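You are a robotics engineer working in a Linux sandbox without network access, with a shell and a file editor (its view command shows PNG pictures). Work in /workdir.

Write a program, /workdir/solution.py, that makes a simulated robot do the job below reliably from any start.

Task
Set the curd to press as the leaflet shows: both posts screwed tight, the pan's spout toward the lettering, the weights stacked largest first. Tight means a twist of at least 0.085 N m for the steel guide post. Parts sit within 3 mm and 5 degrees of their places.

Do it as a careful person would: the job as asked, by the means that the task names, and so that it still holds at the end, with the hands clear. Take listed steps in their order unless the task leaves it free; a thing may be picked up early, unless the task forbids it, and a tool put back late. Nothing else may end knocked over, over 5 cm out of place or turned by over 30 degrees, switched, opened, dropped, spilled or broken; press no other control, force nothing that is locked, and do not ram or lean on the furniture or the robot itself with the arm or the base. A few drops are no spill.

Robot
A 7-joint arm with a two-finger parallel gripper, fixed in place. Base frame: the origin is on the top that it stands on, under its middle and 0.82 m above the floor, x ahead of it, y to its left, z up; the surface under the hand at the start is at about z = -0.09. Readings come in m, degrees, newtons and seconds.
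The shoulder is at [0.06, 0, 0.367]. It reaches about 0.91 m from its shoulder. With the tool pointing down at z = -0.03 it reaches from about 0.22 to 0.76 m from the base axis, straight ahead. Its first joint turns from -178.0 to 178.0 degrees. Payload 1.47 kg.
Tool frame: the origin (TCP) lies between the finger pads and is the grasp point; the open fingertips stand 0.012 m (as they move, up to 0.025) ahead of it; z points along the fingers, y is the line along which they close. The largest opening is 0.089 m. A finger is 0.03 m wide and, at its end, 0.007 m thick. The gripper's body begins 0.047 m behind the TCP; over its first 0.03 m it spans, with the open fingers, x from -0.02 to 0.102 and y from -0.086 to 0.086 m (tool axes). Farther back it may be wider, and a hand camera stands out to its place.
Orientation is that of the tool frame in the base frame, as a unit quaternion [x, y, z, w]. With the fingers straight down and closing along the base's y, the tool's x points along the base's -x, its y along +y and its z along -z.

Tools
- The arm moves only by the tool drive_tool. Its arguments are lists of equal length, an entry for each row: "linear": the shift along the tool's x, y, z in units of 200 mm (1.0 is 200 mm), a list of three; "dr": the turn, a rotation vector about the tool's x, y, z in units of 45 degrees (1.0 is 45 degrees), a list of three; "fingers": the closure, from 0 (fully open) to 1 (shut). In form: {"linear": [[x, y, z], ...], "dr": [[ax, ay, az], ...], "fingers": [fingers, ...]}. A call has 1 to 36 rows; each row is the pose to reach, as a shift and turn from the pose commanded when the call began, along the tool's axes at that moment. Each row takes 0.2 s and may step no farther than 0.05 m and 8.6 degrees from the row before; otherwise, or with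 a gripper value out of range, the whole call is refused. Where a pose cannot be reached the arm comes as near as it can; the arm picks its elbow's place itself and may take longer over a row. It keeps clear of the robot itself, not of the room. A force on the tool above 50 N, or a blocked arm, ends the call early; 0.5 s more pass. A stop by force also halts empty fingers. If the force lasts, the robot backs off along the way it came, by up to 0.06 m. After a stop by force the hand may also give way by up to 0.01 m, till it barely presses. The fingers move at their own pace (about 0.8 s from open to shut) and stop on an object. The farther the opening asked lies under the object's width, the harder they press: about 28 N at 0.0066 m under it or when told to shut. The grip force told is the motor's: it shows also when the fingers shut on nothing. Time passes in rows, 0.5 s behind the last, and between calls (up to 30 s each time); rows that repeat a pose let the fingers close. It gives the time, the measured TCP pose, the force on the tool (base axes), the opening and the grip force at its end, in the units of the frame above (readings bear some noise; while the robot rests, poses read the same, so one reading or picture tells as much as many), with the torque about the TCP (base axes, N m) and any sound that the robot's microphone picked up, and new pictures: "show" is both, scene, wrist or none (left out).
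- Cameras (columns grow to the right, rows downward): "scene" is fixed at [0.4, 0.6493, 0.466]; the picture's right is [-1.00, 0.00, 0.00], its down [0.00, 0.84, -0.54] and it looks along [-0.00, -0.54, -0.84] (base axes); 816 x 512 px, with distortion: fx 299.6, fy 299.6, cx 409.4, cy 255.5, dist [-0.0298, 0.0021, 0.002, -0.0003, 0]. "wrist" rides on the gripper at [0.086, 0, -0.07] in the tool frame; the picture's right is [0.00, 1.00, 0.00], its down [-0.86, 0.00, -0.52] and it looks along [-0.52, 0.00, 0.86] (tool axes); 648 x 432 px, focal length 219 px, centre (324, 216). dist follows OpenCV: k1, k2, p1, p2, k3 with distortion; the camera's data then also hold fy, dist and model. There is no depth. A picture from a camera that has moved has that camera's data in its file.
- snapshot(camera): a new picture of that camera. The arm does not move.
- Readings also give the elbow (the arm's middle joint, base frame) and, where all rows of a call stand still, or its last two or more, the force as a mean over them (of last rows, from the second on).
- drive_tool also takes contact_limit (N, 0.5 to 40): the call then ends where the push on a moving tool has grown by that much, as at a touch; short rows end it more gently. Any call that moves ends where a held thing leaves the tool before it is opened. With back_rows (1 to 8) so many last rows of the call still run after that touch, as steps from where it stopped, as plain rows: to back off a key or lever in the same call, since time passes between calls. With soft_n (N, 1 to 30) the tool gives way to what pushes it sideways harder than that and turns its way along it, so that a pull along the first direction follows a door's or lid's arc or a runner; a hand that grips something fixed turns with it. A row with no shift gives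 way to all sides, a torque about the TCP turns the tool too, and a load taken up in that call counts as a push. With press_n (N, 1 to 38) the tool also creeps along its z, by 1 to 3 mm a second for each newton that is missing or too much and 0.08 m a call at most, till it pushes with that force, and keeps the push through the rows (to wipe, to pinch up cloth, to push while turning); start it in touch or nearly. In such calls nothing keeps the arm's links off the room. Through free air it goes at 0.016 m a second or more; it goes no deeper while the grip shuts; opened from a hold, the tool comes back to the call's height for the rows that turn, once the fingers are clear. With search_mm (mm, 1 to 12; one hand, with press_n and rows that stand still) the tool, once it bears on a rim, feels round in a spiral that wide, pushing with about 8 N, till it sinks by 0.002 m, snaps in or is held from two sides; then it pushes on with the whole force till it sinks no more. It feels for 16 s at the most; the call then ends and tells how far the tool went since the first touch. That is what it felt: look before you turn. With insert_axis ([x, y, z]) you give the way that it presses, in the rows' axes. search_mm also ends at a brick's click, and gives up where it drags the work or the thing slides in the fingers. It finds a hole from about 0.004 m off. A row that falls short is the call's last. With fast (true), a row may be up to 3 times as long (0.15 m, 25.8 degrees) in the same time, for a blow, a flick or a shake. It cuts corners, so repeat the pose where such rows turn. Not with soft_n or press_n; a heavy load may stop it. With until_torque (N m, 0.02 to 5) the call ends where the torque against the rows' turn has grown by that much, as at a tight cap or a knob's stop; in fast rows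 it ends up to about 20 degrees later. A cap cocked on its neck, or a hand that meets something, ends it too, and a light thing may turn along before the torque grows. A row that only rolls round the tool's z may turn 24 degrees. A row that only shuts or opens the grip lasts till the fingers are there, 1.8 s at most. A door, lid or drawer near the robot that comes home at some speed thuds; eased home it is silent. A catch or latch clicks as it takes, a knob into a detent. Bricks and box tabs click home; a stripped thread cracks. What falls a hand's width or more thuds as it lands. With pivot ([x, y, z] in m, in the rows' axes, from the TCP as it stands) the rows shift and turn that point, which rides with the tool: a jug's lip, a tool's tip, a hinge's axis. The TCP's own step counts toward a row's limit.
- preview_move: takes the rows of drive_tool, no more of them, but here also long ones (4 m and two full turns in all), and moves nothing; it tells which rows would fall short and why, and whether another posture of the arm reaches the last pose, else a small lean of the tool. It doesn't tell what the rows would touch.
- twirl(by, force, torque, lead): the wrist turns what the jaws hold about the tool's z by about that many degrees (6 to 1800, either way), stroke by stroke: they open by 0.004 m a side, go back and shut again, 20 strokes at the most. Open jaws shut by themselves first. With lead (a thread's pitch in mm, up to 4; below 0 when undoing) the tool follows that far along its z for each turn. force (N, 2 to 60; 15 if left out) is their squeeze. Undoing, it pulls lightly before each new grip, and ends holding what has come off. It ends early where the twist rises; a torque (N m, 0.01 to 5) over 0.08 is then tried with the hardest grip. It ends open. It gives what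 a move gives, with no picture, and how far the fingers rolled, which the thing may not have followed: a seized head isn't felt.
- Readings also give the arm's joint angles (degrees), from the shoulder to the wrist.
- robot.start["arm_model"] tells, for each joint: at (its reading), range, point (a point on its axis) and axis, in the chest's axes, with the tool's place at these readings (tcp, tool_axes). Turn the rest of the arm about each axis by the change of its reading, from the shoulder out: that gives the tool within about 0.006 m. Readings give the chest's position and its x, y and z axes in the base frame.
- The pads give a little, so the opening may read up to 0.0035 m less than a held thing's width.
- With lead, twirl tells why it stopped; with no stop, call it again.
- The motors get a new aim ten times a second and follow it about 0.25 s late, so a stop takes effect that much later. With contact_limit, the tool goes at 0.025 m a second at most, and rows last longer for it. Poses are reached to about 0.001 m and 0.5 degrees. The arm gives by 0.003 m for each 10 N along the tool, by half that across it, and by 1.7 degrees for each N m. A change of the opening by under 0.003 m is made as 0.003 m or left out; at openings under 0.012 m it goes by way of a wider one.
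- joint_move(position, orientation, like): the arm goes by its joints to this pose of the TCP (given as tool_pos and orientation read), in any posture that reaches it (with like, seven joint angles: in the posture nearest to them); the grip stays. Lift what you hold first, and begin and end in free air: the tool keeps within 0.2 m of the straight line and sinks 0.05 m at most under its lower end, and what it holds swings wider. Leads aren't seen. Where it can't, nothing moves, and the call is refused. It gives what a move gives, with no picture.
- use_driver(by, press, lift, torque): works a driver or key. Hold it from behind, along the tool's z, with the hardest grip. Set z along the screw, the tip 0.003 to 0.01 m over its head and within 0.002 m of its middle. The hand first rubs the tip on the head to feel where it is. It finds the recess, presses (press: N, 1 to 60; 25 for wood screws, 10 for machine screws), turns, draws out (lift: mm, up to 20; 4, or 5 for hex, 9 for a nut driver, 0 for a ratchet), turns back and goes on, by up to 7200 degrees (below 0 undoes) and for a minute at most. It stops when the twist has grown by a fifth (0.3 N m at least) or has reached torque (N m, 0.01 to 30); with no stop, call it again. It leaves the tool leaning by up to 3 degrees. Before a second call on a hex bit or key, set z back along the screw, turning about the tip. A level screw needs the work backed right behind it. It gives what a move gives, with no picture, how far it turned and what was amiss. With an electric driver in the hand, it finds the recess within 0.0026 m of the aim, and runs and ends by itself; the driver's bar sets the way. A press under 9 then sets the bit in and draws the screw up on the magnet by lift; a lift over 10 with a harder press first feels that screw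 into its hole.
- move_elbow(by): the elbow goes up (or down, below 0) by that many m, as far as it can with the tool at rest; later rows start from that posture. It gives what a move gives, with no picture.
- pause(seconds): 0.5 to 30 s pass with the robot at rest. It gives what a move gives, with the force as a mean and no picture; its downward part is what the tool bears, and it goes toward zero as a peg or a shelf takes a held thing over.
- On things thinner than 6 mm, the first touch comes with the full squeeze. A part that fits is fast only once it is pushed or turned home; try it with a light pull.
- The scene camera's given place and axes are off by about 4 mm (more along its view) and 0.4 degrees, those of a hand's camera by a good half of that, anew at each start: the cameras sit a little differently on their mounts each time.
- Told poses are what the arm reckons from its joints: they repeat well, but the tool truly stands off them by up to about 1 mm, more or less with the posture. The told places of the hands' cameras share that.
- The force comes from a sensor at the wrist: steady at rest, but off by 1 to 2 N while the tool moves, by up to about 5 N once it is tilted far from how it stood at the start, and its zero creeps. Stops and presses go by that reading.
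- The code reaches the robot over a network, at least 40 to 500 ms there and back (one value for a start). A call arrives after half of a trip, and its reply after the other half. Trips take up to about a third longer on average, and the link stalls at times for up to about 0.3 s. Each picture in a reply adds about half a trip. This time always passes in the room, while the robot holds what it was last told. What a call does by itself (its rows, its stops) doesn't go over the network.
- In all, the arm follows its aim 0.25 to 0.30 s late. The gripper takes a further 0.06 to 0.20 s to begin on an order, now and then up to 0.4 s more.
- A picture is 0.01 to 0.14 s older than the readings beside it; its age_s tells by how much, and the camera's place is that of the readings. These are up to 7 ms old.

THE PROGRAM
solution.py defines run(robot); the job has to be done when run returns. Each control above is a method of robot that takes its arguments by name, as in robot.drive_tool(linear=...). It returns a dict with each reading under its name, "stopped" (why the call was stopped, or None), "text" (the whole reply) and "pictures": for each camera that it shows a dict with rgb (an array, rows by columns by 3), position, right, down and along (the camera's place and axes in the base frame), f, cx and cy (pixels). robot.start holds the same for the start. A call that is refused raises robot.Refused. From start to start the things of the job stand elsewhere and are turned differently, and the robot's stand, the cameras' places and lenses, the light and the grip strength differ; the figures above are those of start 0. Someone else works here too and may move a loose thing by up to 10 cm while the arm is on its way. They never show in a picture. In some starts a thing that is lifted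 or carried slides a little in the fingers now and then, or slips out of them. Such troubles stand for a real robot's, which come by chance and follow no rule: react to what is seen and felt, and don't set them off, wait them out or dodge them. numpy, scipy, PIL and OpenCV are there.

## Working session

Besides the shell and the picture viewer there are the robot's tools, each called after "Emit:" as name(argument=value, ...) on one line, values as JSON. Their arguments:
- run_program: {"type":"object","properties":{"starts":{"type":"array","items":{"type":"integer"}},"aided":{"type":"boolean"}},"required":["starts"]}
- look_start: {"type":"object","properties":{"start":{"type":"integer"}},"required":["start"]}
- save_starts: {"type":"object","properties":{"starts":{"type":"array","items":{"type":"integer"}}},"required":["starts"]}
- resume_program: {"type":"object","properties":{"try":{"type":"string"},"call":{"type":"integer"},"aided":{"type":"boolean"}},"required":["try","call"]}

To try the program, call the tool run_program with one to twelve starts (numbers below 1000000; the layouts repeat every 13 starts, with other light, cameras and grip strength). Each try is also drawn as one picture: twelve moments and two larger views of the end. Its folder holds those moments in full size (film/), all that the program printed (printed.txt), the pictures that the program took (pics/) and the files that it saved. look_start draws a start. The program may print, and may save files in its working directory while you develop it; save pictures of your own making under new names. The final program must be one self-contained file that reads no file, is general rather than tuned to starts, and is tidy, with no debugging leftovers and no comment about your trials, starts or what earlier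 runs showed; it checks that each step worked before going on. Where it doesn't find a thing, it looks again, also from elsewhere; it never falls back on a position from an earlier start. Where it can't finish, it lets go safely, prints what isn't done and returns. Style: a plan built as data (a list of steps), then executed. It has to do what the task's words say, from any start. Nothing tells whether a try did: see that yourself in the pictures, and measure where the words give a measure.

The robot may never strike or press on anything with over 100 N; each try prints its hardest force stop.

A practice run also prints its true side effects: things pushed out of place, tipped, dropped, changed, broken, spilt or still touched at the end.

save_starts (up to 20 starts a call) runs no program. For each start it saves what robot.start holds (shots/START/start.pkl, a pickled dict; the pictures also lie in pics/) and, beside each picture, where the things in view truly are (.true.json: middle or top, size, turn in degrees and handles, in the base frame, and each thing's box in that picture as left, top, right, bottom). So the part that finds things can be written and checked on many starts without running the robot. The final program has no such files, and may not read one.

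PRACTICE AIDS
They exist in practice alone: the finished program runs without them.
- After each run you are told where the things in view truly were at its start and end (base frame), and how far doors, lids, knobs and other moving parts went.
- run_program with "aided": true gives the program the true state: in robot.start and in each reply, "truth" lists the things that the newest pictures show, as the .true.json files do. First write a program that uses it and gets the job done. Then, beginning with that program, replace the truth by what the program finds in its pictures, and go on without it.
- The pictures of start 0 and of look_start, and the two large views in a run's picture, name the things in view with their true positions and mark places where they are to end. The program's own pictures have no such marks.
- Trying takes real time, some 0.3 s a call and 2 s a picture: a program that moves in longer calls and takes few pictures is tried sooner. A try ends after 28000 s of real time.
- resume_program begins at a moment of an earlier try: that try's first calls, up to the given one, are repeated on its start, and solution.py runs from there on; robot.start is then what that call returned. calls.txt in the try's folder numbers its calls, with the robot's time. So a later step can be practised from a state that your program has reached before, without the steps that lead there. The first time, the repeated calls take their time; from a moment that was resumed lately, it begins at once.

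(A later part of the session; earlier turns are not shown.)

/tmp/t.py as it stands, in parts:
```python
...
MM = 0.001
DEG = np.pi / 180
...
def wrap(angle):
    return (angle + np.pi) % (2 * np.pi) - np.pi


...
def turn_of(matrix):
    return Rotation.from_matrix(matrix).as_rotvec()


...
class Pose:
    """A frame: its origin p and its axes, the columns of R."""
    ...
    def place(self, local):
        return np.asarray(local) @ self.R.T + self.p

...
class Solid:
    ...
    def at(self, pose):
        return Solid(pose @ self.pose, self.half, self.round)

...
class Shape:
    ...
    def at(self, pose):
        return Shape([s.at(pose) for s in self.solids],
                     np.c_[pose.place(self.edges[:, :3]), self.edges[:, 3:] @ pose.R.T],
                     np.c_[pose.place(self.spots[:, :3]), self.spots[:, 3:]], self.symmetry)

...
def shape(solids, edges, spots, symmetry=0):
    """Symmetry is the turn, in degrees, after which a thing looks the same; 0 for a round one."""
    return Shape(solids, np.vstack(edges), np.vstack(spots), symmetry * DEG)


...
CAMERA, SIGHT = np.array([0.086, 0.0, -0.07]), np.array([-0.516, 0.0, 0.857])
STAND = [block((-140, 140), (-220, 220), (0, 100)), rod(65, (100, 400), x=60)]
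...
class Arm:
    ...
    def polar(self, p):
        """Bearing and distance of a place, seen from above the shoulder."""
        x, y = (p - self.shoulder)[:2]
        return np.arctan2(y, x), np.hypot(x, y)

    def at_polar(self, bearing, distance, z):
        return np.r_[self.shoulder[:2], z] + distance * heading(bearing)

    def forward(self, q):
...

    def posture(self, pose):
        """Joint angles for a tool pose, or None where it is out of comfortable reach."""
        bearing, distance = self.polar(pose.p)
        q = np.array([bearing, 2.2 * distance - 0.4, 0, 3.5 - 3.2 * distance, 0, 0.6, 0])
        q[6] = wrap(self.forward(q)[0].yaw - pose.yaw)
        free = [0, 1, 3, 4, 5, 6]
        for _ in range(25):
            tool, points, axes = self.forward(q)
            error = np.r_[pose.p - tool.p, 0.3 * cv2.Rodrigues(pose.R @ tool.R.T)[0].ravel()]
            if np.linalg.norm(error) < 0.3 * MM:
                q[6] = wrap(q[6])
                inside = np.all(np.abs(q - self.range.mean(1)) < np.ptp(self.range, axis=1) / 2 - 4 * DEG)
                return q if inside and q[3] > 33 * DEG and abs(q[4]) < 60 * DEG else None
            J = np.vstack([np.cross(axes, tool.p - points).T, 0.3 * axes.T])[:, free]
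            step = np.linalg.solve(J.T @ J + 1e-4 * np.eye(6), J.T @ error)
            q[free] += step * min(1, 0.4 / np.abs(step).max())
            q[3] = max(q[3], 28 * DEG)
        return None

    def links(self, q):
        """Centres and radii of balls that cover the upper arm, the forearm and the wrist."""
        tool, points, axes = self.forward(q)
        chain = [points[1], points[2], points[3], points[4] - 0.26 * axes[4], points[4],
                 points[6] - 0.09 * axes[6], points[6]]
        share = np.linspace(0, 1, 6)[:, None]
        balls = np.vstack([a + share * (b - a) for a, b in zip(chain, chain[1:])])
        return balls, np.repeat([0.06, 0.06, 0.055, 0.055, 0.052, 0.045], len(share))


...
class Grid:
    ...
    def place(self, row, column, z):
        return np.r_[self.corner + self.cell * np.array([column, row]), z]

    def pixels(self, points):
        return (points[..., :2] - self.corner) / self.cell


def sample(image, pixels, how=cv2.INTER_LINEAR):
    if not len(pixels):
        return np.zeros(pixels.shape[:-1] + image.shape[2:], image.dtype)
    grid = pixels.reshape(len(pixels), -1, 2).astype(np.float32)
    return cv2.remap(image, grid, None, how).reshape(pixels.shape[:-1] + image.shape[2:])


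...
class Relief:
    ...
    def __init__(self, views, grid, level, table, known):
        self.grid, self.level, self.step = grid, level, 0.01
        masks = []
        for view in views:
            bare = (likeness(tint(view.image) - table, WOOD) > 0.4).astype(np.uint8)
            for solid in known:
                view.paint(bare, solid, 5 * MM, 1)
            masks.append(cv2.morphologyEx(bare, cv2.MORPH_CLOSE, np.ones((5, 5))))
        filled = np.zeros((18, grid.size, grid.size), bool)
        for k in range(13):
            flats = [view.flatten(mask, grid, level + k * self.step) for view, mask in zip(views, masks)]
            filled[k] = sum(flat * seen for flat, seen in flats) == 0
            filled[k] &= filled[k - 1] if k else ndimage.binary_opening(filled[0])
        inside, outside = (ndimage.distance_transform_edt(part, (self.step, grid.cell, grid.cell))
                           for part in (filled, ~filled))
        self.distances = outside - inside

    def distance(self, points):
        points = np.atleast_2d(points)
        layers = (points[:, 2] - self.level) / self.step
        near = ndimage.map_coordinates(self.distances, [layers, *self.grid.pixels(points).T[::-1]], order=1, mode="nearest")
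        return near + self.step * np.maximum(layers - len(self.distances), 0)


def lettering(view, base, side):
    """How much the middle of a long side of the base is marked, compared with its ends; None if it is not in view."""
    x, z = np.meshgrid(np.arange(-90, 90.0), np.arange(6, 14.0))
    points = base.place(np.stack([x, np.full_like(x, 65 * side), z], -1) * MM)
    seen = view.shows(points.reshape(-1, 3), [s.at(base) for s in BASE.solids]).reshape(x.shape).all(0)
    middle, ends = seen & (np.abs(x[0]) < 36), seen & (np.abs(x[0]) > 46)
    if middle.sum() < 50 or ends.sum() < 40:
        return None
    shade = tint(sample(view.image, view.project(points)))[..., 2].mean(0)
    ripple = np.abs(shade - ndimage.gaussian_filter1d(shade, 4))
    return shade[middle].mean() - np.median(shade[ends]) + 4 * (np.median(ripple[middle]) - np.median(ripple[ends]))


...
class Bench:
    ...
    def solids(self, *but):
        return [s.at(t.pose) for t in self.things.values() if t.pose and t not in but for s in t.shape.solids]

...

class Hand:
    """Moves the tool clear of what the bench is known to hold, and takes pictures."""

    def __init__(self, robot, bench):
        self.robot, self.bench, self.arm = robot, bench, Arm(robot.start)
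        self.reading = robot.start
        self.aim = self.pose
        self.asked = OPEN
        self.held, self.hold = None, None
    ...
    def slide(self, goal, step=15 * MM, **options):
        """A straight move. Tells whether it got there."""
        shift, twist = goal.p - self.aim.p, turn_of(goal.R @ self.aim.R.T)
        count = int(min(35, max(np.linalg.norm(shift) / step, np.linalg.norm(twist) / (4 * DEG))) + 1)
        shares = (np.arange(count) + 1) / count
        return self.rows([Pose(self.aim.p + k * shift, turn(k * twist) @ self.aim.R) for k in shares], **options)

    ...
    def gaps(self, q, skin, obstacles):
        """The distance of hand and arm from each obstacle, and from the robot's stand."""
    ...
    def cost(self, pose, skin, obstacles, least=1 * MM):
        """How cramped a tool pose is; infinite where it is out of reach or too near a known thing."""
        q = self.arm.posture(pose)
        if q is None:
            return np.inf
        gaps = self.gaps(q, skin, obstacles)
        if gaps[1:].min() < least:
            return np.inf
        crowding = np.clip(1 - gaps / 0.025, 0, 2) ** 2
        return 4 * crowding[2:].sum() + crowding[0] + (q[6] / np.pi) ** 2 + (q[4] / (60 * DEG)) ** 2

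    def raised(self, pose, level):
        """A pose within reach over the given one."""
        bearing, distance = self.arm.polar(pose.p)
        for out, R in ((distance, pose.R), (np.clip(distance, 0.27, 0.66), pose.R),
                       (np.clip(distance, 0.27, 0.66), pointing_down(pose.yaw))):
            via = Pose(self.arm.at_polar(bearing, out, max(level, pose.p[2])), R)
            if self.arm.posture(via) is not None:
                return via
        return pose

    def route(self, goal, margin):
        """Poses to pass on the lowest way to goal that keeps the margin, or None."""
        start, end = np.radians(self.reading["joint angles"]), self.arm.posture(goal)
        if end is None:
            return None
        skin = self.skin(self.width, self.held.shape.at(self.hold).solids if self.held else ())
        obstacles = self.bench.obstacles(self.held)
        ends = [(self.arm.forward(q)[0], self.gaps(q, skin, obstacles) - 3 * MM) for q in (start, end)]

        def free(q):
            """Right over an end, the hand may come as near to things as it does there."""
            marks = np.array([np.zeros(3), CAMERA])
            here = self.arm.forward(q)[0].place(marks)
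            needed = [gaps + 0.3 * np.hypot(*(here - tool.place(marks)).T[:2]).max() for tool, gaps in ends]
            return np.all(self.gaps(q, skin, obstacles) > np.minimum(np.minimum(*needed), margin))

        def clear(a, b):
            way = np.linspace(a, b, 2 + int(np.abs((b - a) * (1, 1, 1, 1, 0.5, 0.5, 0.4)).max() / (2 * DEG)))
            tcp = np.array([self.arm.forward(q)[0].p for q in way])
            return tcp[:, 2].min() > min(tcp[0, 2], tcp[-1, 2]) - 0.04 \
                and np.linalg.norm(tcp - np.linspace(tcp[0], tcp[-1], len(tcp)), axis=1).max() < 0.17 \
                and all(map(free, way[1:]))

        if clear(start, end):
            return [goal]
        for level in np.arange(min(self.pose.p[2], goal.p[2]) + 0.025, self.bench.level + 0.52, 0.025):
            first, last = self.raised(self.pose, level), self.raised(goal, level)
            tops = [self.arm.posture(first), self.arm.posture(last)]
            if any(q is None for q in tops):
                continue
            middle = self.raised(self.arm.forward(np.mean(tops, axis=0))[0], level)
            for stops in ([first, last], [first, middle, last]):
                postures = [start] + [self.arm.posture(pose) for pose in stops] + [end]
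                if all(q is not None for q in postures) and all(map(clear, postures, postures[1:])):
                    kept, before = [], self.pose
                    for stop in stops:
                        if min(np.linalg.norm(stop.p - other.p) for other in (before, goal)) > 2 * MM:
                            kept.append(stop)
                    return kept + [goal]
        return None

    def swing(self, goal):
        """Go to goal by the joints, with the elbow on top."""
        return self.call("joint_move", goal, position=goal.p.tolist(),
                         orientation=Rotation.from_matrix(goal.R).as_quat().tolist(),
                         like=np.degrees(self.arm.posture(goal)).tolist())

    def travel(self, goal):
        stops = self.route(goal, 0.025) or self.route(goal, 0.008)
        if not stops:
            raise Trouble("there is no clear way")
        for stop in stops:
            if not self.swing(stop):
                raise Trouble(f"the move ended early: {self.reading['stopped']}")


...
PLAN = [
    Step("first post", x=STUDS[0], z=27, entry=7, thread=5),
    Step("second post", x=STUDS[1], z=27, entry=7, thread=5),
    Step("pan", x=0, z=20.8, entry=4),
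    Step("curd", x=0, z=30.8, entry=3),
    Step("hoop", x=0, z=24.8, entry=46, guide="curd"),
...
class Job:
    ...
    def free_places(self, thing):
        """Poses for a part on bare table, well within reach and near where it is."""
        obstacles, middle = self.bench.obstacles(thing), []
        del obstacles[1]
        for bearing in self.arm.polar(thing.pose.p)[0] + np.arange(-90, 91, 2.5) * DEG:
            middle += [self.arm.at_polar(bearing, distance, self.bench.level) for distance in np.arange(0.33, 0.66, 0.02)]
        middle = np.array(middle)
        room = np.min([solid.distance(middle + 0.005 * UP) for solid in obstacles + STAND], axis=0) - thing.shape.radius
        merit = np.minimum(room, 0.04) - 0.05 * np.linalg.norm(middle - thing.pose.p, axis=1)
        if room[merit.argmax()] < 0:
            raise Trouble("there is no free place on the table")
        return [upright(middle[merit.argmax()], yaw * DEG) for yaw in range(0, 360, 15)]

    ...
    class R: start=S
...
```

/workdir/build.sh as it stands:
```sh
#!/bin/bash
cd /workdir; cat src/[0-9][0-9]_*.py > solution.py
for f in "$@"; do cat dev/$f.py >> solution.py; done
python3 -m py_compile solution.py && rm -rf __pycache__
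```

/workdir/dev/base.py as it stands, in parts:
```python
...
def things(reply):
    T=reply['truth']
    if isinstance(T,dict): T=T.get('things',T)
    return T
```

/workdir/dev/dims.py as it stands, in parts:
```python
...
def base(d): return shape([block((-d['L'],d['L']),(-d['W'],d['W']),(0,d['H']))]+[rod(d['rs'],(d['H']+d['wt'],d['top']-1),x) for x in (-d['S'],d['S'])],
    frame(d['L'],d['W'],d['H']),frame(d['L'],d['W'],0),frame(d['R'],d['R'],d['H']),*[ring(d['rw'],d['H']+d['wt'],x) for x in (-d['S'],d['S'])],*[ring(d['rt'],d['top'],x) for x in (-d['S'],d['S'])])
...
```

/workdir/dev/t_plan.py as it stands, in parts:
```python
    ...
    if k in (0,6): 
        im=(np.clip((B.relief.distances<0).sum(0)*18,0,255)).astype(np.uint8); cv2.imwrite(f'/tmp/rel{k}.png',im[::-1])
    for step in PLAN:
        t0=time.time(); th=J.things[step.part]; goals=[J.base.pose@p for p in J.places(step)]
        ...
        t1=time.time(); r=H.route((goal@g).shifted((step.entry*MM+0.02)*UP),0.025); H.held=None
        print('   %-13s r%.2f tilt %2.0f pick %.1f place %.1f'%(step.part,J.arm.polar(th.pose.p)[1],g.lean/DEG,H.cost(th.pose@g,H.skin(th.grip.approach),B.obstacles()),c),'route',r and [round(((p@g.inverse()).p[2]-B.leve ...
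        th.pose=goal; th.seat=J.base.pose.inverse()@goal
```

View /workdir/pics/a.png

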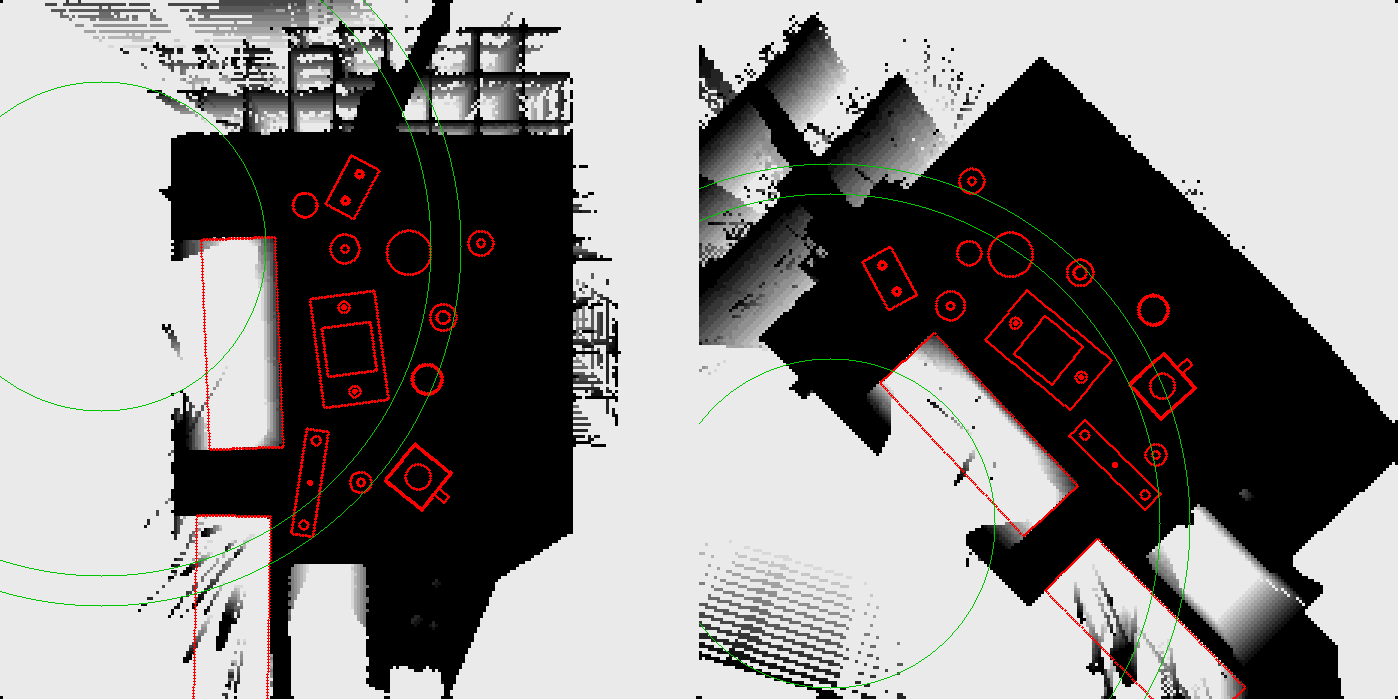

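```bash
cd /workdir && python3 - <<'E'
s=open('src/30_arm.py').read()
a=s.index('    def posture'); b=s.index('    def links')
s=s[:a]+'''    def posture(self, pose):
        """Joint angles for a tool pose, with arm and forearm rolled least; None where it is out of easy reach."""
        bearing, distance = self.polar(pose.p)
        q = np.array([bearing, 2.2 * distance - 0.4, 0, 3.5 - 3.2 * distance, 0, 0.6, 0])
        q[6] = wrap(self.forward(q)[0].yaw - pose.yaw)
        rolls, ease = np.array([0, 0, 1, 0, 1, 0, 0]), np.array([10, 10, 1, 10, 1, 10, 10])
        for _ in range(30):
            tool, points, axes = self.forward(q)
            error = np.r_[pose.p - tool.p, 0.3 * cv2.Rodrigues(pose.R @ tool.R.T)[0].ravel()]
            J = np.vstack([np.cross(axes, tool.p - points).T, 0.3 * axes.T])
            back = -0.7 * rolls * q
            step = back + ease * (J.T @ np.linalg.solve((J * ease) @ J.T + 1e-5 * np.eye(6), error - J @ back))
            if np.linalg.norm(error) < 0.3 * MM and np.abs(step).max() < DEG:
                q[6] = wrap(q[6])
                inside = np.all(np.abs(q - self.range.mean(1)) < np.ptp(self.range, axis=1) / 2 - 4 * DEG)
                return q if inside and q[3] > 33 * DEG and np.abs(rolls * q).max() < 75 * DEG else None
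            q += step * min(1, 0.4 / np.abs(step).max())
            q[3] = max(q[3], 28 * DEG)
        return None

'''+s[b:]
open('src/30_arm.py','w').write(s)

s=open('src/60_hand.py').read()
s=s.replace("(q[6] / np.pi) ** 2 + (q[4] / (60 * DEG)) ** 2","(q[6] / np.pi) ** 2 + q[2] ** 2 + q[4] ** 2")
a=s.index('    def route'); b=s.index('    def swing')
s=s[:a]+'''    def route(self, goal, margin):
        """Poses to pass on the lowest way to goal that keeps the margin, or None."""
        start, end = (self.pose, np.radians(self.reading["joint angles"])), (goal, self.arm.posture(goal))
        if end[1] is None:
            return None
        skin = self.skin(self.width, self.held.shape.at(self.hold).solids if self.held else ())
        obstacles, marks = self.bench.obstacles(self.held), np.array([np.zeros(3), CAMERA])
        ends = [(pose.place(marks), self.gaps(q, skin, obstacles) - 3 * MM) for pose, q in (start, end)]

        def free(q):
            """Right over an end, the hand may come as near to things as it does there."""
            here = self.arm.forward(q)[0].place(marks)
            needed = [gaps + 0.3 * np.hypot(*(here - there).T[:2]).max() for there, gaps in ends]
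            return np.all(self.gaps(q, skin, obstacles) > np.minimum(np.minimum(*needed), margin))

        def clear(first, second):
            (a, qa), (b, qb) = first, second
            if plumb(a, b):
                way = [self.arm.posture(Pose(p, b.R)) for p in np.linspace(a.p, b.p, 2 + int(abs(a.p[2] - b.p[2]) / 0.03))]
                return all(q is not None and free(q) for q in way[1:])
            way = np.linspace(qa, qb, 2 + int(np.abs((qb - qa) * (1, 1, 1, 1, 0.5, 0.5, 0.4)).max() / (2 * DEG)))
            tcp = np.array([self.arm.forward(q)[0].p for q in way])
            return tcp[:, 2].min() > min(a.p[2], b.p[2]) - 0.04 and all(map(free, way[1:])) \\
                and np.linalg.norm(tcp - np.linspace(a.p, b.p, len(tcp)), axis=1).max() < 0.17

        if clear(start, end):
            return [goal]
        for level in np.arange(min(self.pose.p[2], goal.p[2]) + 0.025, self.bench.level + 0.52, 0.025):
            up, over = [[(top, self.arm.posture(top))] if top is not pose else []
                        for pose in (start[0], goal) for top in [self.raised(pose, level)]]
            halfway = self.raised(self.arm.forward((([start] + up)[-1][1] + (over + [end])[0][1]) / 2)[0], level)
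            for between in ([], [(halfway, self.arm.posture(halfway))]):
                stops = [start] + up + between + over + [end]
                if all(q is not None for _, q in stops) and all(map(clear, stops, stops[1:])):
                    return [pose for pose, _ in stops[1:]]
        return None

'''+s[b:]
s=s.replace('''        """A pose within reach over the given one."""
        bearing, distance = self.arm.polar(pose.p)
''','''        """A pose within reach over the given one, at this level; the pose itself if there is none."""
        bearing, distance = self.arm.polar(pose.p)
''')
s=s.replace("            via = Pose(self.arm.at_polar(bearing, out, max(level, pose.p[2])), R)\n            if self.arm.posture(via) is not None:","            via = Pose(self.arm.at_polar(bearing, out, level), R)\n            if level > pose.p[2] + 2 * MM and self.arm.posture(via) is not None:")
s=s.replace('''            if not self.swing(stop):
''','''            guard = {"contact_limit": 8} if stop.p[2] < self.aim.p[2] else {}
            if not (self.slide(stop, **guard) if plumb(self.aim, stop) else self.swing(stop)):
''')
s=s.replace('''class Hand:''','''def plumb(a, b):
    """Whether one pose lies straight over the other, turned alike."""
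    return np.hypot(*(a.p - b.p)[:2]) < 3 * MM and np.linalg.norm(turn_of(a.R.T @ b.R)) < 2 * DEG


class Hand:''')
open('src/60_hand.py','w').write(s)

s=open('src/40_vision.py').read()
s=s.replace("WOOD) > 0.4)","WOOD) > 0.45)")
s=s.replace('''            filled[k] = sum(flat * seen for flat, seen in flats) == 0
''','''            through = sum(flat * seen for flat, seen in flats)
            filled[k] = through == 0
            if k == 0:
                self.ground = grid.cell * ndimage.distance_transform_edt(through > 0.7 * sum(seen for _, seen in flats))
''')
s=s.replace('''        return near + self.step''','''        return near + self.step''')
s=s.replace('''

def lettering(''','''
    def room(self, points):
        """How far the table is sure to reach round these points."""
        return sample(self.ground.astype(np.float32), self.grid.pixels(points))


def lettering(''')
open('src/40_vision.py','w').write(s)
s=open('src/70_job.py').read()
a=s.index('        obstacles, middle ='); b=s.index('        merit = np.minimum')
s=s[:a]+'''        middle = np.array([self.arm.at_polar(bearing, distance, self.bench.level) for distance in np.arange(0.27, 0.71, 0.01)
                           for bearing in self.arm.polar(self.base.pose.p)[0] + np.arange(-80, 81, 1.5) * DEG])
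        room = np.min([self.bench.relief.room(middle)] + [s.distance(middle) for s in self.bench.solids(thing) + STAND], axis=0)
        room -= thing.shape.radius
'''+s[b:]
open('src/70_job.py','w').write(s)
s=open('dev/t_plan.py').read()
s=s.replace("        print('   %-13s r","        if tag or not r or g.lean>20*DEG or c>5 or step.part=='pan': print('   %-13s r")
s=s.replace("    for step in PLAN:","    for n in ('pan','follower'):\n        try: J.free_places(J.things[n])\n        except Trouble: print('   no free place',n)\n    for step in PLAN:")
s=s.replace("im=(np.clip((B.relief.distances<0).sum(0)*18,0,255)).astype(np.uint8)","im=np.clip(B.relief.ground*3000,0,255).astype(np.uint8)")
open('dev/t_plan.py','w').write(s)
E
cat src/[0-9][0-9]_*.py dev/data.py dev/t_plan.py > /tmp/t.py && (python3 /tmp/t.py 0 1 2 3 4 5 > /tmp/o1 2>&1 & python3 /tmp/t.py 6 7 8 9 10 11 > /tmp/o2 2>&1; wait; cat /tmp/o1 /tmp/o2)
```

```text
0 found 10.3s []
   pan           r0.71 tilt  0 pick 7.9 place 3.1 route [220, 220, 45] 2.3+0.5s 
   curd          r0.60 tilt  0 pick 1.4 place 9.1 route [220, 220, 54] 4.6+0.4s 
   hoop          r0.77 tilt 28 pick 1.5 place 8.7 route [170, 170, 91] 3.4+0.6s 
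1 found 9.2s ['other leaflet']
   pan           r0.74 tilt  5 pick 8.2 place 3.5 route [219, 219, 45] 2.2+0.8s 
   curd          r0.64 tilt  0 pick 1.4 place 9.2 route [145, 145, 54] 4.3+0.3s 
2 found 8.9s []
   pan           r0.70 tilt  0 pick 8.0 place 3.0 route [220, 220, 45] 6.1+0.5s STAGED 0.08
   curd          r0.62 tilt  0 pick 1.6 place 9.1 route [99, 98, 54] 4.2+0.1s 
3 found 9.1s []
   pan           r0.78 tilt 16 pick 10.9 place 4.5 route [220, 220, 45] 1.8+0.7s 
   curd          r0.41 tilt  0 pick 1.3 place 9.1 route [219, 219, 54] 4.2+0.4s 
   medium weight r0.76 tilt 22 pick 1.3 place 2.5 route [270, 270, 247] 2.2+1.2s 
4 found 9.5s []
   pan           r0.62 tilt  0 pick 8.9 place 5.0 route [220, 220, 45] 2.8+0.3s 
   curd          r0.65 tilt  0 pick 1.4 place 9.2 route [145, 145, 54] 4.5+0.4s 
5 found 9.2s []
   pan           r0.76 tilt 10 pick 10.8 place 7.1 route [219, 219, 45] 2.1+0.9s 
   curd          r0.69 tilt  0 pick 1.3 place 9.1 route [145, 145, 54] 4.4+0.5s 
6 found 10.2s []
   pan           r0.33 tilt  0 pick 8.0 place 2.9 route [219, 219, 45] 2.3+0.5s 
   curd          r0.66 tilt  0 pick 2.0 place 9.4 route [220, 220, 54] 5.0+0.7s 
7 found 9.1s []
   pan           r0.66 tilt  0 pick 8.5 place 5.2 route [220, 220, 45] 2.5+0.5s 
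   curd          r0.67 tilt  0 pick 2.0 place 9.2 route [125, 125, 54] 4.4+0.3s 
8 found 9.5s []
   pan           r0.62 tilt  0 pick 7.7 place 3.1 route [220, 220, 45] 2.2+0.4s 
   curd          r0.62 tilt  0 pick 1.3 place 9.2 route [220, 220, 54] 4.2+0.4s 
   small weight  r0.79 tilt 28 pick 1.3 place 2.6 route [270, 270, 247] 2.5+1.4s 
9 found 9.3s []
   pan           r0.62 tilt  0 pick 8.3 place 3.1 route [220, 220, 45] 2.2+0.3s 
   curd          r0.72 tilt  5 pick 1.3 place 9.8 route [120, 120, 54] 4.5+0.4s 
10 found 9.5s []
   pan           r0.66 tilt  0 pick 8.0 place 3.1 route [220, 220, 45] 1.9+0.4s 
   curd          r0.60 tilt  0 pick 1.5 place 9.1 route [220, 220, 54] 4.1+0.5s 
11 found 9.5s []
   pan           r0.70 tilt  0 pick 12.9 place 4.0 route [220, 220, 45] 6.9+0.5s STAGED 0.08
   curd          r0.50 tilt  0 pick 1.3 place 9.1 route [221, 221, 54] 4.1+0.5s 
```

```bash
cd /workdir && cat >> dev/trace.py <<'E'
import builtins as _b
def print(*a, **k):
    with open('trace.txt', 'a') as f: _b.print(*a, file=f)
    if str(a[0]).startswith('Stopped'): _b.print(*a)
_run = run
def run(robot):
    try: _run(robot)
    except Exception:
        import traceback; print(traceback.format_exc()); _b.print('CRASH', traceback.format_exc()[-300:])
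E
./build.sh trace
```

```text
(no output)
```

Emit:
run_program(starts=[0,2,6], aided=true)

```text
start 0: the program ran to its end; ended at 689 s after 283 calls; force stops 0; side effects: none; picture: runs/011_start0/film.png
truly, at the start (base frame, m): cheese press base middle [0.492, 0.345, -0.07], turned 141.0 degrees; blue whey pan middle [0.73, 0.282, -0.079], turned 132.0 degrees; wrapped curd middle [0.333, 0.538, -0.07], turned -81.0 degrees; perforated cheese hoop middle [0.701, 0.425, -0.055], turned 120.0 degrees; wooden follower middle [0.555, 0.5, -0.062], turned -96.0 degrees; pressing bar middle [0.625, 0.116, -0.04], turned 136.0 degrees; large iron weight middle [0.296, 0.433, -0.076], turned -76.0 degrees; medium iron weight middle [0.338, 0.683, -0.079], turned 136.0 degrees; small iron weight middle [0.707, 0.136, -0.079], turned -29.0 degrees; steel guide post middle [0.188, 0.462, -0.002], turned 119.0 degrees; steel guide post middle [0.159, 0.514, -0.002], turned 119.0 degrees; leaflet middle [0.338, 0.162, 0.043], turned 133.0 degrees
truly, at the end (base frame, m): cheese press base middle [0.492, 0.344, -0.07], turned 141.0 degrees; blue whey pan middle [0.5, 0.354, -0.058], turned 141.0 degrees; perforated cheese hoop middle [0.491, 0.345, -0.03], turned 154.0 degrees; wooden follower middle [0.491, 0.345, 0.008], turned -135.0 degrees; pressing bar middle [0.493, 0.344, 0.086], turned 141.0 degrees; large iron weight middle [0.493, 0.344, 0.066], turned -85.0 degrees; medium iron weight middle [0.493, 0.345, 0.091], turned 97.0 degrees; small iron weight middle [0.492, 0.344, 0.114], turned -8.0 degrees; steel guide post middle [0.557, 0.29, 0.017], turned 68.0 degrees; steel guide post middle [0.426, 0.398, 0.017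], turned 96.0 degrees; leaflet middle [0.338, 0.162, 0.043], turned 133.0 degrees; curd stand middle [0.416, 0.536, -0.087], turned 135.0 degrees

start 2: the program ran to its end; ended at 68 s after 36 calls; force stops 0; side effects: none; picture: runs/011_start2/film.png
truly, at the start (base frame, m): cheese press base middle [0.524, 0.24, -0.07], turned 142.0 degrees; blue whey pan middle [0.753, 0.35, -0.079], turned -136.0 degrees; wrapped curd middle [0.487, 0.45, -0.066], turned 50.0 degrees; perforated cheese hoop middle [0.585, 0.383, -0.055], turned 129.0 degrees; wooden follower middle [0.681, 0.139, -0.062], turned 17.0 degrees; pressing bar middle [0.601, -0.052, -0.04], turned 46.0 degrees; large iron weight middle [0.36, 0.338, -0.076], turned -69.0 degrees; medium iron weight middle [0.298, 0.476, -0.079], turned 7.0 degrees; small iron weight middle [0.743, 0.025, -0.079], turned -3.0 degrees; steel guide post middle [0.23, 0.313, -0.002], turned 147.0 degrees; steel guide post middle [0.179, 0.346, -0.002], turned 147.0 degrees; leaflet middle [0.342, 0.06, 0.043], turned 135.0 degrees; leaflet middle [0.707, -0.354, 0.043], turned 135.0 degrees; sock middle [0.245, -0.288, 0.005], its own corners (two of the hem, then the upper outer ends) [[0.436, -0.262, 0.007], [0.239, -0.198, 0.002], [0.063, -0.372, 0.003], [0.125, -0.424, 0.003]], the middle of its top edge [0.291, -0.265, 0.002], 100% lying open; folded blue t-shirt middle [0.497, -0.488, 0.03], turned 46.0 degrees; folded red t-shirt middle [0.496, -0.48, 0.01], turned 44.0 degrees
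truly, at the end (base frame, m): cheese press base middle [0.524, 0.24, -0.07], turned 142.0 degrees; blue whey pan middle [0.753, 0.35, -0.079], turned -136.0 degrees; wrapped curd middle [0.487, 0.45, -0.066], turned 50.0 degrees; perforated cheese hoop middle [0.585, 0.383, -0.055], turned 129.0 degrees; wooden follower middle [0.681, 0.139, -0.062], turned 17.0 degrees; pressing bar middle [0.601, -0.052, -0.04], turned 46.0 degrees; large iron weight middle [0.36, 0.338, -0.076], turned -69.0 degrees; medium iron weight middle [0.298, 0.476, -0.079], turned 7.0 degrees; small iron weight middle [0.743, 0.025, -0.079], turned -3.0 degrees; steel guide post middle [0.23, 0.313, -0.002], turned 147.0 degrees; steel guide post middle [0.179, 0.346, -0.002], turned 147.0 degrees; folded blue t-shirt middle [0.497, -0.488, 0.03], turned 46.0 degrees; folded red t-shirt middle [0.496, -0.48, 0.01], turned 44.0 degrees; leaflet middle [0.707, -0.354, 0.043], turned 135.0 degrees; sock middle [0.245, -0.288, 0.005], its own corners (two of the hem, then the upper outer ends) [[0.436, -0.262, 0.007], [0.239, -0.198, 0.002], [0.063, -0.372, 0.003], [0.125, -0.424, 0.003]], the middle of its top edge [0.291, -0.265, 0.002], 100% lying open
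Stopped: not found: pan. Not done: first post, second post, pan, curd, hoop, follower, bar, large weight, medium weight, small weight

start 6: the program ran to its end; ended at 798 s after 328 calls; force stops 0; side effects: cp hoop is still touched; picture: runs/011_start6/film.png
truly, at the start (base frame, m): cheese press base middle [0.499, -0.022, 0.02], turned 136.0 degrees; blue whey pan middle [0.337, -0.196, 0.011], turned 55.0 degrees; wrapped curd middle [0.599, -0.375, 0.02], turned 96.0 degrees; perforated cheese hoop middle [0.225, -0.024, 0.035], turned 145.0 degrees; wooden follower middle [0.435, -0.35, 0.028], turned -77.0 degrees; pressing bar middle [0.301, 0.173, 0.05], turned -50.0 degrees; large iron weight middle [0.64, -0.13, 0.014], turned -54.0 degrees; medium iron weight middle [0.379, -0.072, 0.011], turned 34.0 degrees; small iron weight middle [0.242, 0.1, 0.011], turned -91.0 degrees; steel guide post middle [0.754, -0.149, 0.088], turned -77.0 degrees; steel guide post middle [0.768, -0.208, 0.088], turned -77.0 degrees; curd stand middle [0.504, -0.253, 0.003], turned -45.0 degrees; leaflet middle [0.621, 0.128, 0.133], turned -45.0 degrees; drilled post rest middle [0.761, -0.179, 0.018], turned -77.0 degrees
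truly, at the end (base frame, m): cheese press base middle [0.499, -0.022, 0.02], turned 136.0 degrees; blue whey pan middle [0.508, -0.013, 0.032], turned 136.0 degrees; wrapped curd middle [0.504, -0.034, 0.051], turned 25.0 degrees; perforated cheese hoop middle [0.497, -0.023, 0.182], turned 133.0 degrees; wooden follower middle [0.435, -0.35, 0.028], turned -77.0 degrees; pressing bar middle [0.301, 0.173, 0.05], turned -50.0 degrees; large iron weight middle [0.64, -0.13, 0.014], turned -54.0 degrees; medium iron weight middle [0.379, -0.072, 0.011], turned 34.0 degrees; small iron weight middle [0.242, 0.1, 0.011], turned -91.0 degrees; steel guide post middle [0.438, 0.037, 0.107], turned -51.0 degrees; steel guide post middle [0.56, -0.081, 0.107], turned -54.0 degrees; leaflet middle [0.621, 0.128, 0.133], turned -45.0 degrees; curd stand middle [0.504, -0.253, 0.003], turned -45.0 degrees; drilled post rest middle [0.761, -0.179, 0.018], turned -76.0 degrees
Stopped: the hoop could not be set. Not done: hoop, follower, bar, large weight, medium weight, small weight
```

```bash
cd /workdir; for d in runs/011_*; do echo == $d; grep -v '^   ' $d/trace.txt | cut -c1-220 | head -50; done
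```

```text
== runs/011_start0
  calibrate: 6 views mount [   1.   -38.3 -108.6] [ 0.1 -0.8  0.8] level -89.8 err [ 1.6 -0.6 -0.3] lean 0.0/0 yaw -0.4 [0.1s]
  search: leaflet 0.74; other leaflet 0.65 [3.7s]
  search: rack 0.71; curd stand 0.79; pan 0.63; curd 0.79; hoop 0.79; follower 0.58; bar 0.72; large weight 0.84; medium weight 0.77; small weight 0.78 [5.4s]
  calibrate: 11 views mount [  -0.2  -36.9 -107.9] [-0.1 -0.   0.2] level -89.5 err [-0.3 -0.9  0. ] lean 0.0/0 yaw -0.4 [0.5s]
  lettering -1 0.994
  lettering -1 0.943
  lettering 1 -0.046
  lettering 1 -0.04
  best_grasp: first post r 0.479 tilt 0 at [  0.   0. 142.] yaw 14 [0.3s]
  sight: first post True 0.71 err [ 0.5 -0.6  0.6] lean 0.1/0 [0.0s]
  sight: first post True 0.70 err [ 0.6 -0.7  0.5] lean 0.1/0 [0.0s]
  regard: first post 0.79 hold [  0.1   0.1 141.9] [-0. -0.] err [-0.  -0.5  0.5] lean 0.2/0 [0.0s]
  regard: first post 0.68 hold [ -0.2  -0.1 141.9] [0.1 0. ] err [-0.3 -0.1  0. ] lean 0.2/0 [0.0s]
  follow_press: 0.84 err [-0.2 -1.2  0.2] lean 0.0/0 yaw -0.4 [0.0s]
  regard: first post 0.72 hold [  0.1  -0.  141.9] [-0.  0.] err [-0.4 -0.2  0.7] lean 0.2/0 [0.0s]
  follow_press: 0.85 err [ 0.  -1.2  0.2] lean 0.0/0 yaw -0.4 [0.0s]
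  lower: True above -0.2 [0.0s]
  follow_press: 0.81 err [-0.5  0.   0.1] lean 0.0/0 yaw -0.5 [0.0s]
first post off [-0.3  0.1 -0.2] twist 0.0 lean 0.10200040443816753 (np.float64(0.7133431998195268), np.float64(0.801406232210306))
  best_grasp: second post r 0.524 tilt 0 at [  0.   0. 142.] yaw -5 [0.3s]
  sight: second post True 0.79 err [ 0.8 -0.   0.5] lean 0.0/0 [0.0s]
  sight: second post True 0.70 err [ 0.8 -0.2  0.3] lean 0.0/0 [0.0s]
  regard: second post 0.86 hold [  0.2  -0.1 141.8] [-0.2  0. ] err [-0.2 -0.7  0.3] lean 0.1/0 [0.0s]
  regard: second post 0.78 hold [ -0.1  -0.2 141.9] [-0.1  0.1] err [-0.1 -1.   0.4] lean 0.0/0 [0.0s]
  follow_press: 0.84 err [-0.5 -0.3  0.5] lean 0.0/0 yaw -0.5 [0.0s]
  regard: second post 0.76 hold [ -0.1  -0.2 141.9] [-0.1  0.1] err [-0.1 -1.3  0.6] lean 0.0/0 [0.0s]
  follow_press: 0.88 err [-0.3 -0.4  0.3] lean 0.0/0 yaw -0.5 [0.0s]
  lower: True above -0.2 [0.0s]
  follow_press: 0.87 err [-0.4 -0.2  0.2] lean 0.0/0 yaw -0.4 [0.0s]
second post off [ 0.  -0.4 -0.2] twist 0.0 lean 0.10282922166277231 (np.float64(0.7331530454674632), np.float64(0.807550636621622))
  best_grasp: pan r 0.714 tilt 0 at [ 0.  46.6 32.5] yaw -70 [2.2s]
  search: pan 0.77 err [-0.6 -0.5  0.4] lean 0.0/0 yaw -0.0 [0.2s]
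  search: pan 0.72 err [-0.6 -0.4  0.1] lean 0.0/0 yaw 0.0 [0.3s]
  regard: pan 0.89 hold [ -0.4 -46.5  33. ] [0.1 0.1] err [ 0.1 -0.4 -0.1] lean 0.2/0 yaw -0.1 [0.0s]
  regard: pan 0.87 hold [ -0.5 -46.4  33.2] [0.  0.1] err [-0.4 -0.2  0.4] lean 0.1/0 yaw -0.3 [0.0s]
  follow_press: 0.89 err [-0.6 -0.5 -0.1] lean 0.1/0 yaw -0.5 [0.0s]
  regard: pan 0.86 hold [ -0.5 -46.4  33.3] [-0.   0.1] err [-0.4 -0.3 -0.7] lean 0.1/0 yaw -0.3 [0.0s]
  follow_press: 0.90 err [-0.4 -0.4 -0.1] lean 0.1/0 yaw -0.5 [0.0s]
  lower: True above -0.6 [0.0s]
  follow_press: 0.89 err [-0.6 -0.5  0. ] lean 0.1/0 yaw -0.4 [0.0s]
pan off [ 0.4 -0.3 -0.3] twist 0.16888040778745328 lean 0.2673343739664909 (np.float64(0.8951459707403471), np.float64(0.8232669391130146))
  best_grasp: curd r 0.603 tilt 0 at [ 0.   0.  34.5] yaw -48 [4.1s]
  search: curd 0.74 err [ 0.3 -0.1  0.3] lean 0.6/0 [0.0s]
  search: curd 0.53 err [-0.1 -0.1 -0.1] lean 0.8/0 [0.0s]
  regard: curd 0.81 hold [-7.3 -0.  39.4] [2.8 0.3] err [-6.4 -2.8 -4.4] lean 2.2/0 [0.1s]
  regard: curd 0.79 hold [-7.1 -0.  39.5] [2.6 0.2] err [-6.3  0.2 -5.3] lean 0.4/2 [0.0s]
  follow_press: 0.85 err [-0.3 -0.4  0.1] lean 0.1/0 yaw -0.5 [0.0s]
  regard: curd 0.68 hold [-7.2 -0.  39.5] [2.6 0.2] err [-5.8  0.1 -5.4] lean 0.4/2 [0.0s]
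  follow_press: 0.85 err [-0.1 -0.4 -0.1] lean 0.1/0 yaw -0.5 [0.0s]
  lower: True above -3.0 [0.0s]
== runs/011_start2
  calibrate: 6 views mount [  -0.3  -35.3 -104.3] [ 1.  -1.2  0.9] level -89.9 err [ 0.2  0.5 -0.4] lean 0.0/0 yaw -0.2 [0.1s]
  search: leaflet 0.56; other leaflet 0.51 [3.8s]
  search: rack 0.65; curd stand 0.79; pan MISSING; curd 0.74; hoop 0.78; follower 0.61; bar 0.63; large weight 0.79; medium weight 0.71; small weight 0.71 [5.3s]
  calibrate: 14 views mount [  -0.4  -35.2 -104.1] [ 1.1 -0.8  1.4] level -90.1 err [ 0.3  0.  -0.6] lean 0.0/0 yaw -0.2 [0.5s]
  search: leaflet 0.67; other leaflet MISSING [7.7s]
  search: pan MISSING [2.0s]
Stopped: not found: pan. Not done: first post, second post, pan, curd, hoop, follower, bar, large weight, medium weight, small weight
== runs/011_start6
  calibrate: 6 views mount [   0.1  -38.  -106.7] [-1.5  0.9 -0.3] level -2.5 err [ 0.1  0.8 -3. ] lean 0.0/0 yaw 0.0 [0.1s]
  search: leaflet 0.56; other leaflet 0.50 [3.8s]
  search: rack 0.68; curd stand 0.78; pan 0.56; curd 0.76; hoop 0.71; follower 0.56; bar 0.63; large weight 0.83; medium weight 0.72; small weight 0.78 [5.1s]
  calibrate: 11 views mount [  -0.2  -35.8 -108.2] [-0.8  1.5 -0. ] level -0.1 err [-0.6  0.4 -0.6] lean 0.0/0 yaw 0.0 [0.5s]
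  lettering -1 0.532
  lettering -1 0.52
  lettering 1 -0.128
  lettering 1 -0.026
  best_grasp: first post r 0.738 tilt 5 at [  0.5   0.5 142. ] yaw -15 [0.7s]
  sight: first post True 0.67 err [ 0.1  1.3 -2.8] lean 0.2/0 [0.0s]
  sight: first post True 0.76 err [-1.4  1.2 -2.6] lean 0.1/0 [0.0s]
  regard: first post 0.83 hold [-11.   -0.5 141.7] [4.5 0.2] err [-1.2  1.5 -2.6] lean 0.7/0 [0.0s]
  regard: first post 0.73 hold [-11.6  -0.5 141.6] [4.6 0.2] err [-2.   0.4 -2.9] lean 0.1/0 [0.0s]
  follow_press: 0.81 err [-0.8  0.8 -0.7] lean 0.0/0 yaw 0.1 [0.0s]
  regard: first post 0.64 hold [-11.2  -0.6 141.6] [4.5 0.3] err [-1.5  0.5 -2.2] lean 0.1/0 [0.0s]
  follow_press: 0.83 err [-0.5  0.5 -0.6] lean 0.0/0 yaw 0.1 [0.0s]
  lower: True above -2.2 [0.0s]
  follow_press: 0.89 err [-0.7  0.3 -0.1] lean 0.0/0 yaw 0.3 [0.0s]
first post off [ 0.3 -0.4 -2.5] twist 0.0 lean 0.33698565354382765 (np.float64(0.7874643747689876), np.float64(0.7730163289950445))
  best_grasp: second post r 0.710 tilt 0 at [  0.   0. 142.] yaw -4 [0.4s]
  sight: second post True 0.66 err [-1.2 -0.2 -2.8] lean 0.1/0 [0.0s]
  sight: second post True 0.68 err [-1.8  0.5 -2.5] lean 0.2/0 [0.0s]
  regard: second post 0.73 hold [  1.3   0.6 141.7] [-0.8 -0.3] err [-2.1  1.  -2.7] lean 0.8/0 [0.0s]
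  regard: second post 0.74 hold [  0.8   0.5 141.7] [-0.7 -0.2] err [-2.4 -0.1 -1.9] lean 0.2/1 [0.0s]
  follow_press: 0.84 err [-0.8  0.2 -0.9] lean 0.0/0 yaw 0.3 [0.0s]
  regard: second post 0.73 hold [  1.2   0.5 141.6] [-0.8 -0.2] err [-2.6 -0.1 -2.4] lean 0.2/1 [0.0s]
  follow_press: 0.84 err [-0.8 -0.2 -1. ] lean 0.0/0 yaw 0.3 [0.0s]
  lower: True above -1.5 [0.0s]
  follow_press: 0.85 err [-0.9 -0.4 -0.8] lean 0.0/0 yaw 0.2 [0.0s]
second post off [ 1.4  0.9 -1.7] twist 0.0 lean 0.38317349255914535 (np.float64(0.8295690873319075), np.float64(0.8368478554945725))
  best_grasp: pan r 0.327 tilt 0 at [ 0.  46.6 32.5] yaw -90 [2.0s]
  search: pan 0.77 err [-0.4 -0.1 -0.3] lean 0.0/0 yaw -0.1 [0.3s]
  search: pan 0.66 err [-0.   0.3 -0.6] lean 0.0/0 yaw -0.3 [0.3s]
  regard: pan 0.86 hold [ -0.4 -46.5  33.2] [0.1 0.1] err [-0.3 -0.2 -0.6] lean 0.2/1 yaw -0.2 [0.0s]
  regard: pan 0.84 hold [ -0.5 -46.5  33.5] [0. 0.] err [-0.1 -0.1 -0.8] lean 0.1/1 yaw 0.2 [0.0s]
  follow_press: 0.85 err [-0.2 -0.1 -0.9] lean 0.0/0 yaw 0.2 [0.0s]
  regard: pan 0.85 hold [ -0.5 -46.6  33.5] [0.1 0.1] err [-0.3  0.4 -0.3] lean 0.1/1 yaw 0.1 [0.0s]
  follow_press: 0.87 err [-0.2 -0.  -0.7] lean 0.0/0 yaw 0.2 [0.0s]
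  lower: True above -0.8 [0.0s]
  follow_press: 0.85 err [ 0.  -0.2 -1.4] lean 0.0/0 yaw 0.3 [0.0s]
pan off [ 0.1  0.  -0.7] twist 0.04869212406396307 lean 0.04300778113727464 (np.float64(0.8851411083242781), np.float64(0.5865870957311831))
  best_grasp: curd r 0.657 tilt 0 at [ 0.   0.  34.5] yaw 35 [4.1s]
  search: curd 0.68 err [ 0.4 -0.2 -0.3] lean 0.6/0 [0.1s]
  search: curd 0.52 err [ 0.9 -0.4 -0.6] lean 1.3/0 [0.1s]
  regard: curd 0.49 hold [-5.2 -0.  39.4] [ 0.6 -0.1] err [-3.9  0.7 -4.3] lean 0.7/0 [0.1s]
  regard: curd 0.62 hold [-5.2 -0.  39.4] [ 0.8 -0.1] err [-1.2  4.7 -5.3] lean 0.4/1 [0.0s]
  follow_press: 0.85 err [-0.3 -0.3 -0.9] lean 0.0/0 yaw 0.2 [0.0s]
  regard: curd 0.66 hold [-13.1  -0.1  42.9] [5.4 0. ] err [-2.7 10.8 -7.9] lean 5.0/1 [0.1s]
  follow_press: 0.85 err [-0.3 -0.3 -0.8] lean 0.0/0 yaw 0.2 [0.0s]
  regard: curd 0.69 hold [-13.2  -0.   42.8] [5.5 0. ] err [-2.8  9.5 -8.7] lean 0.1/4 [0.0s]
```

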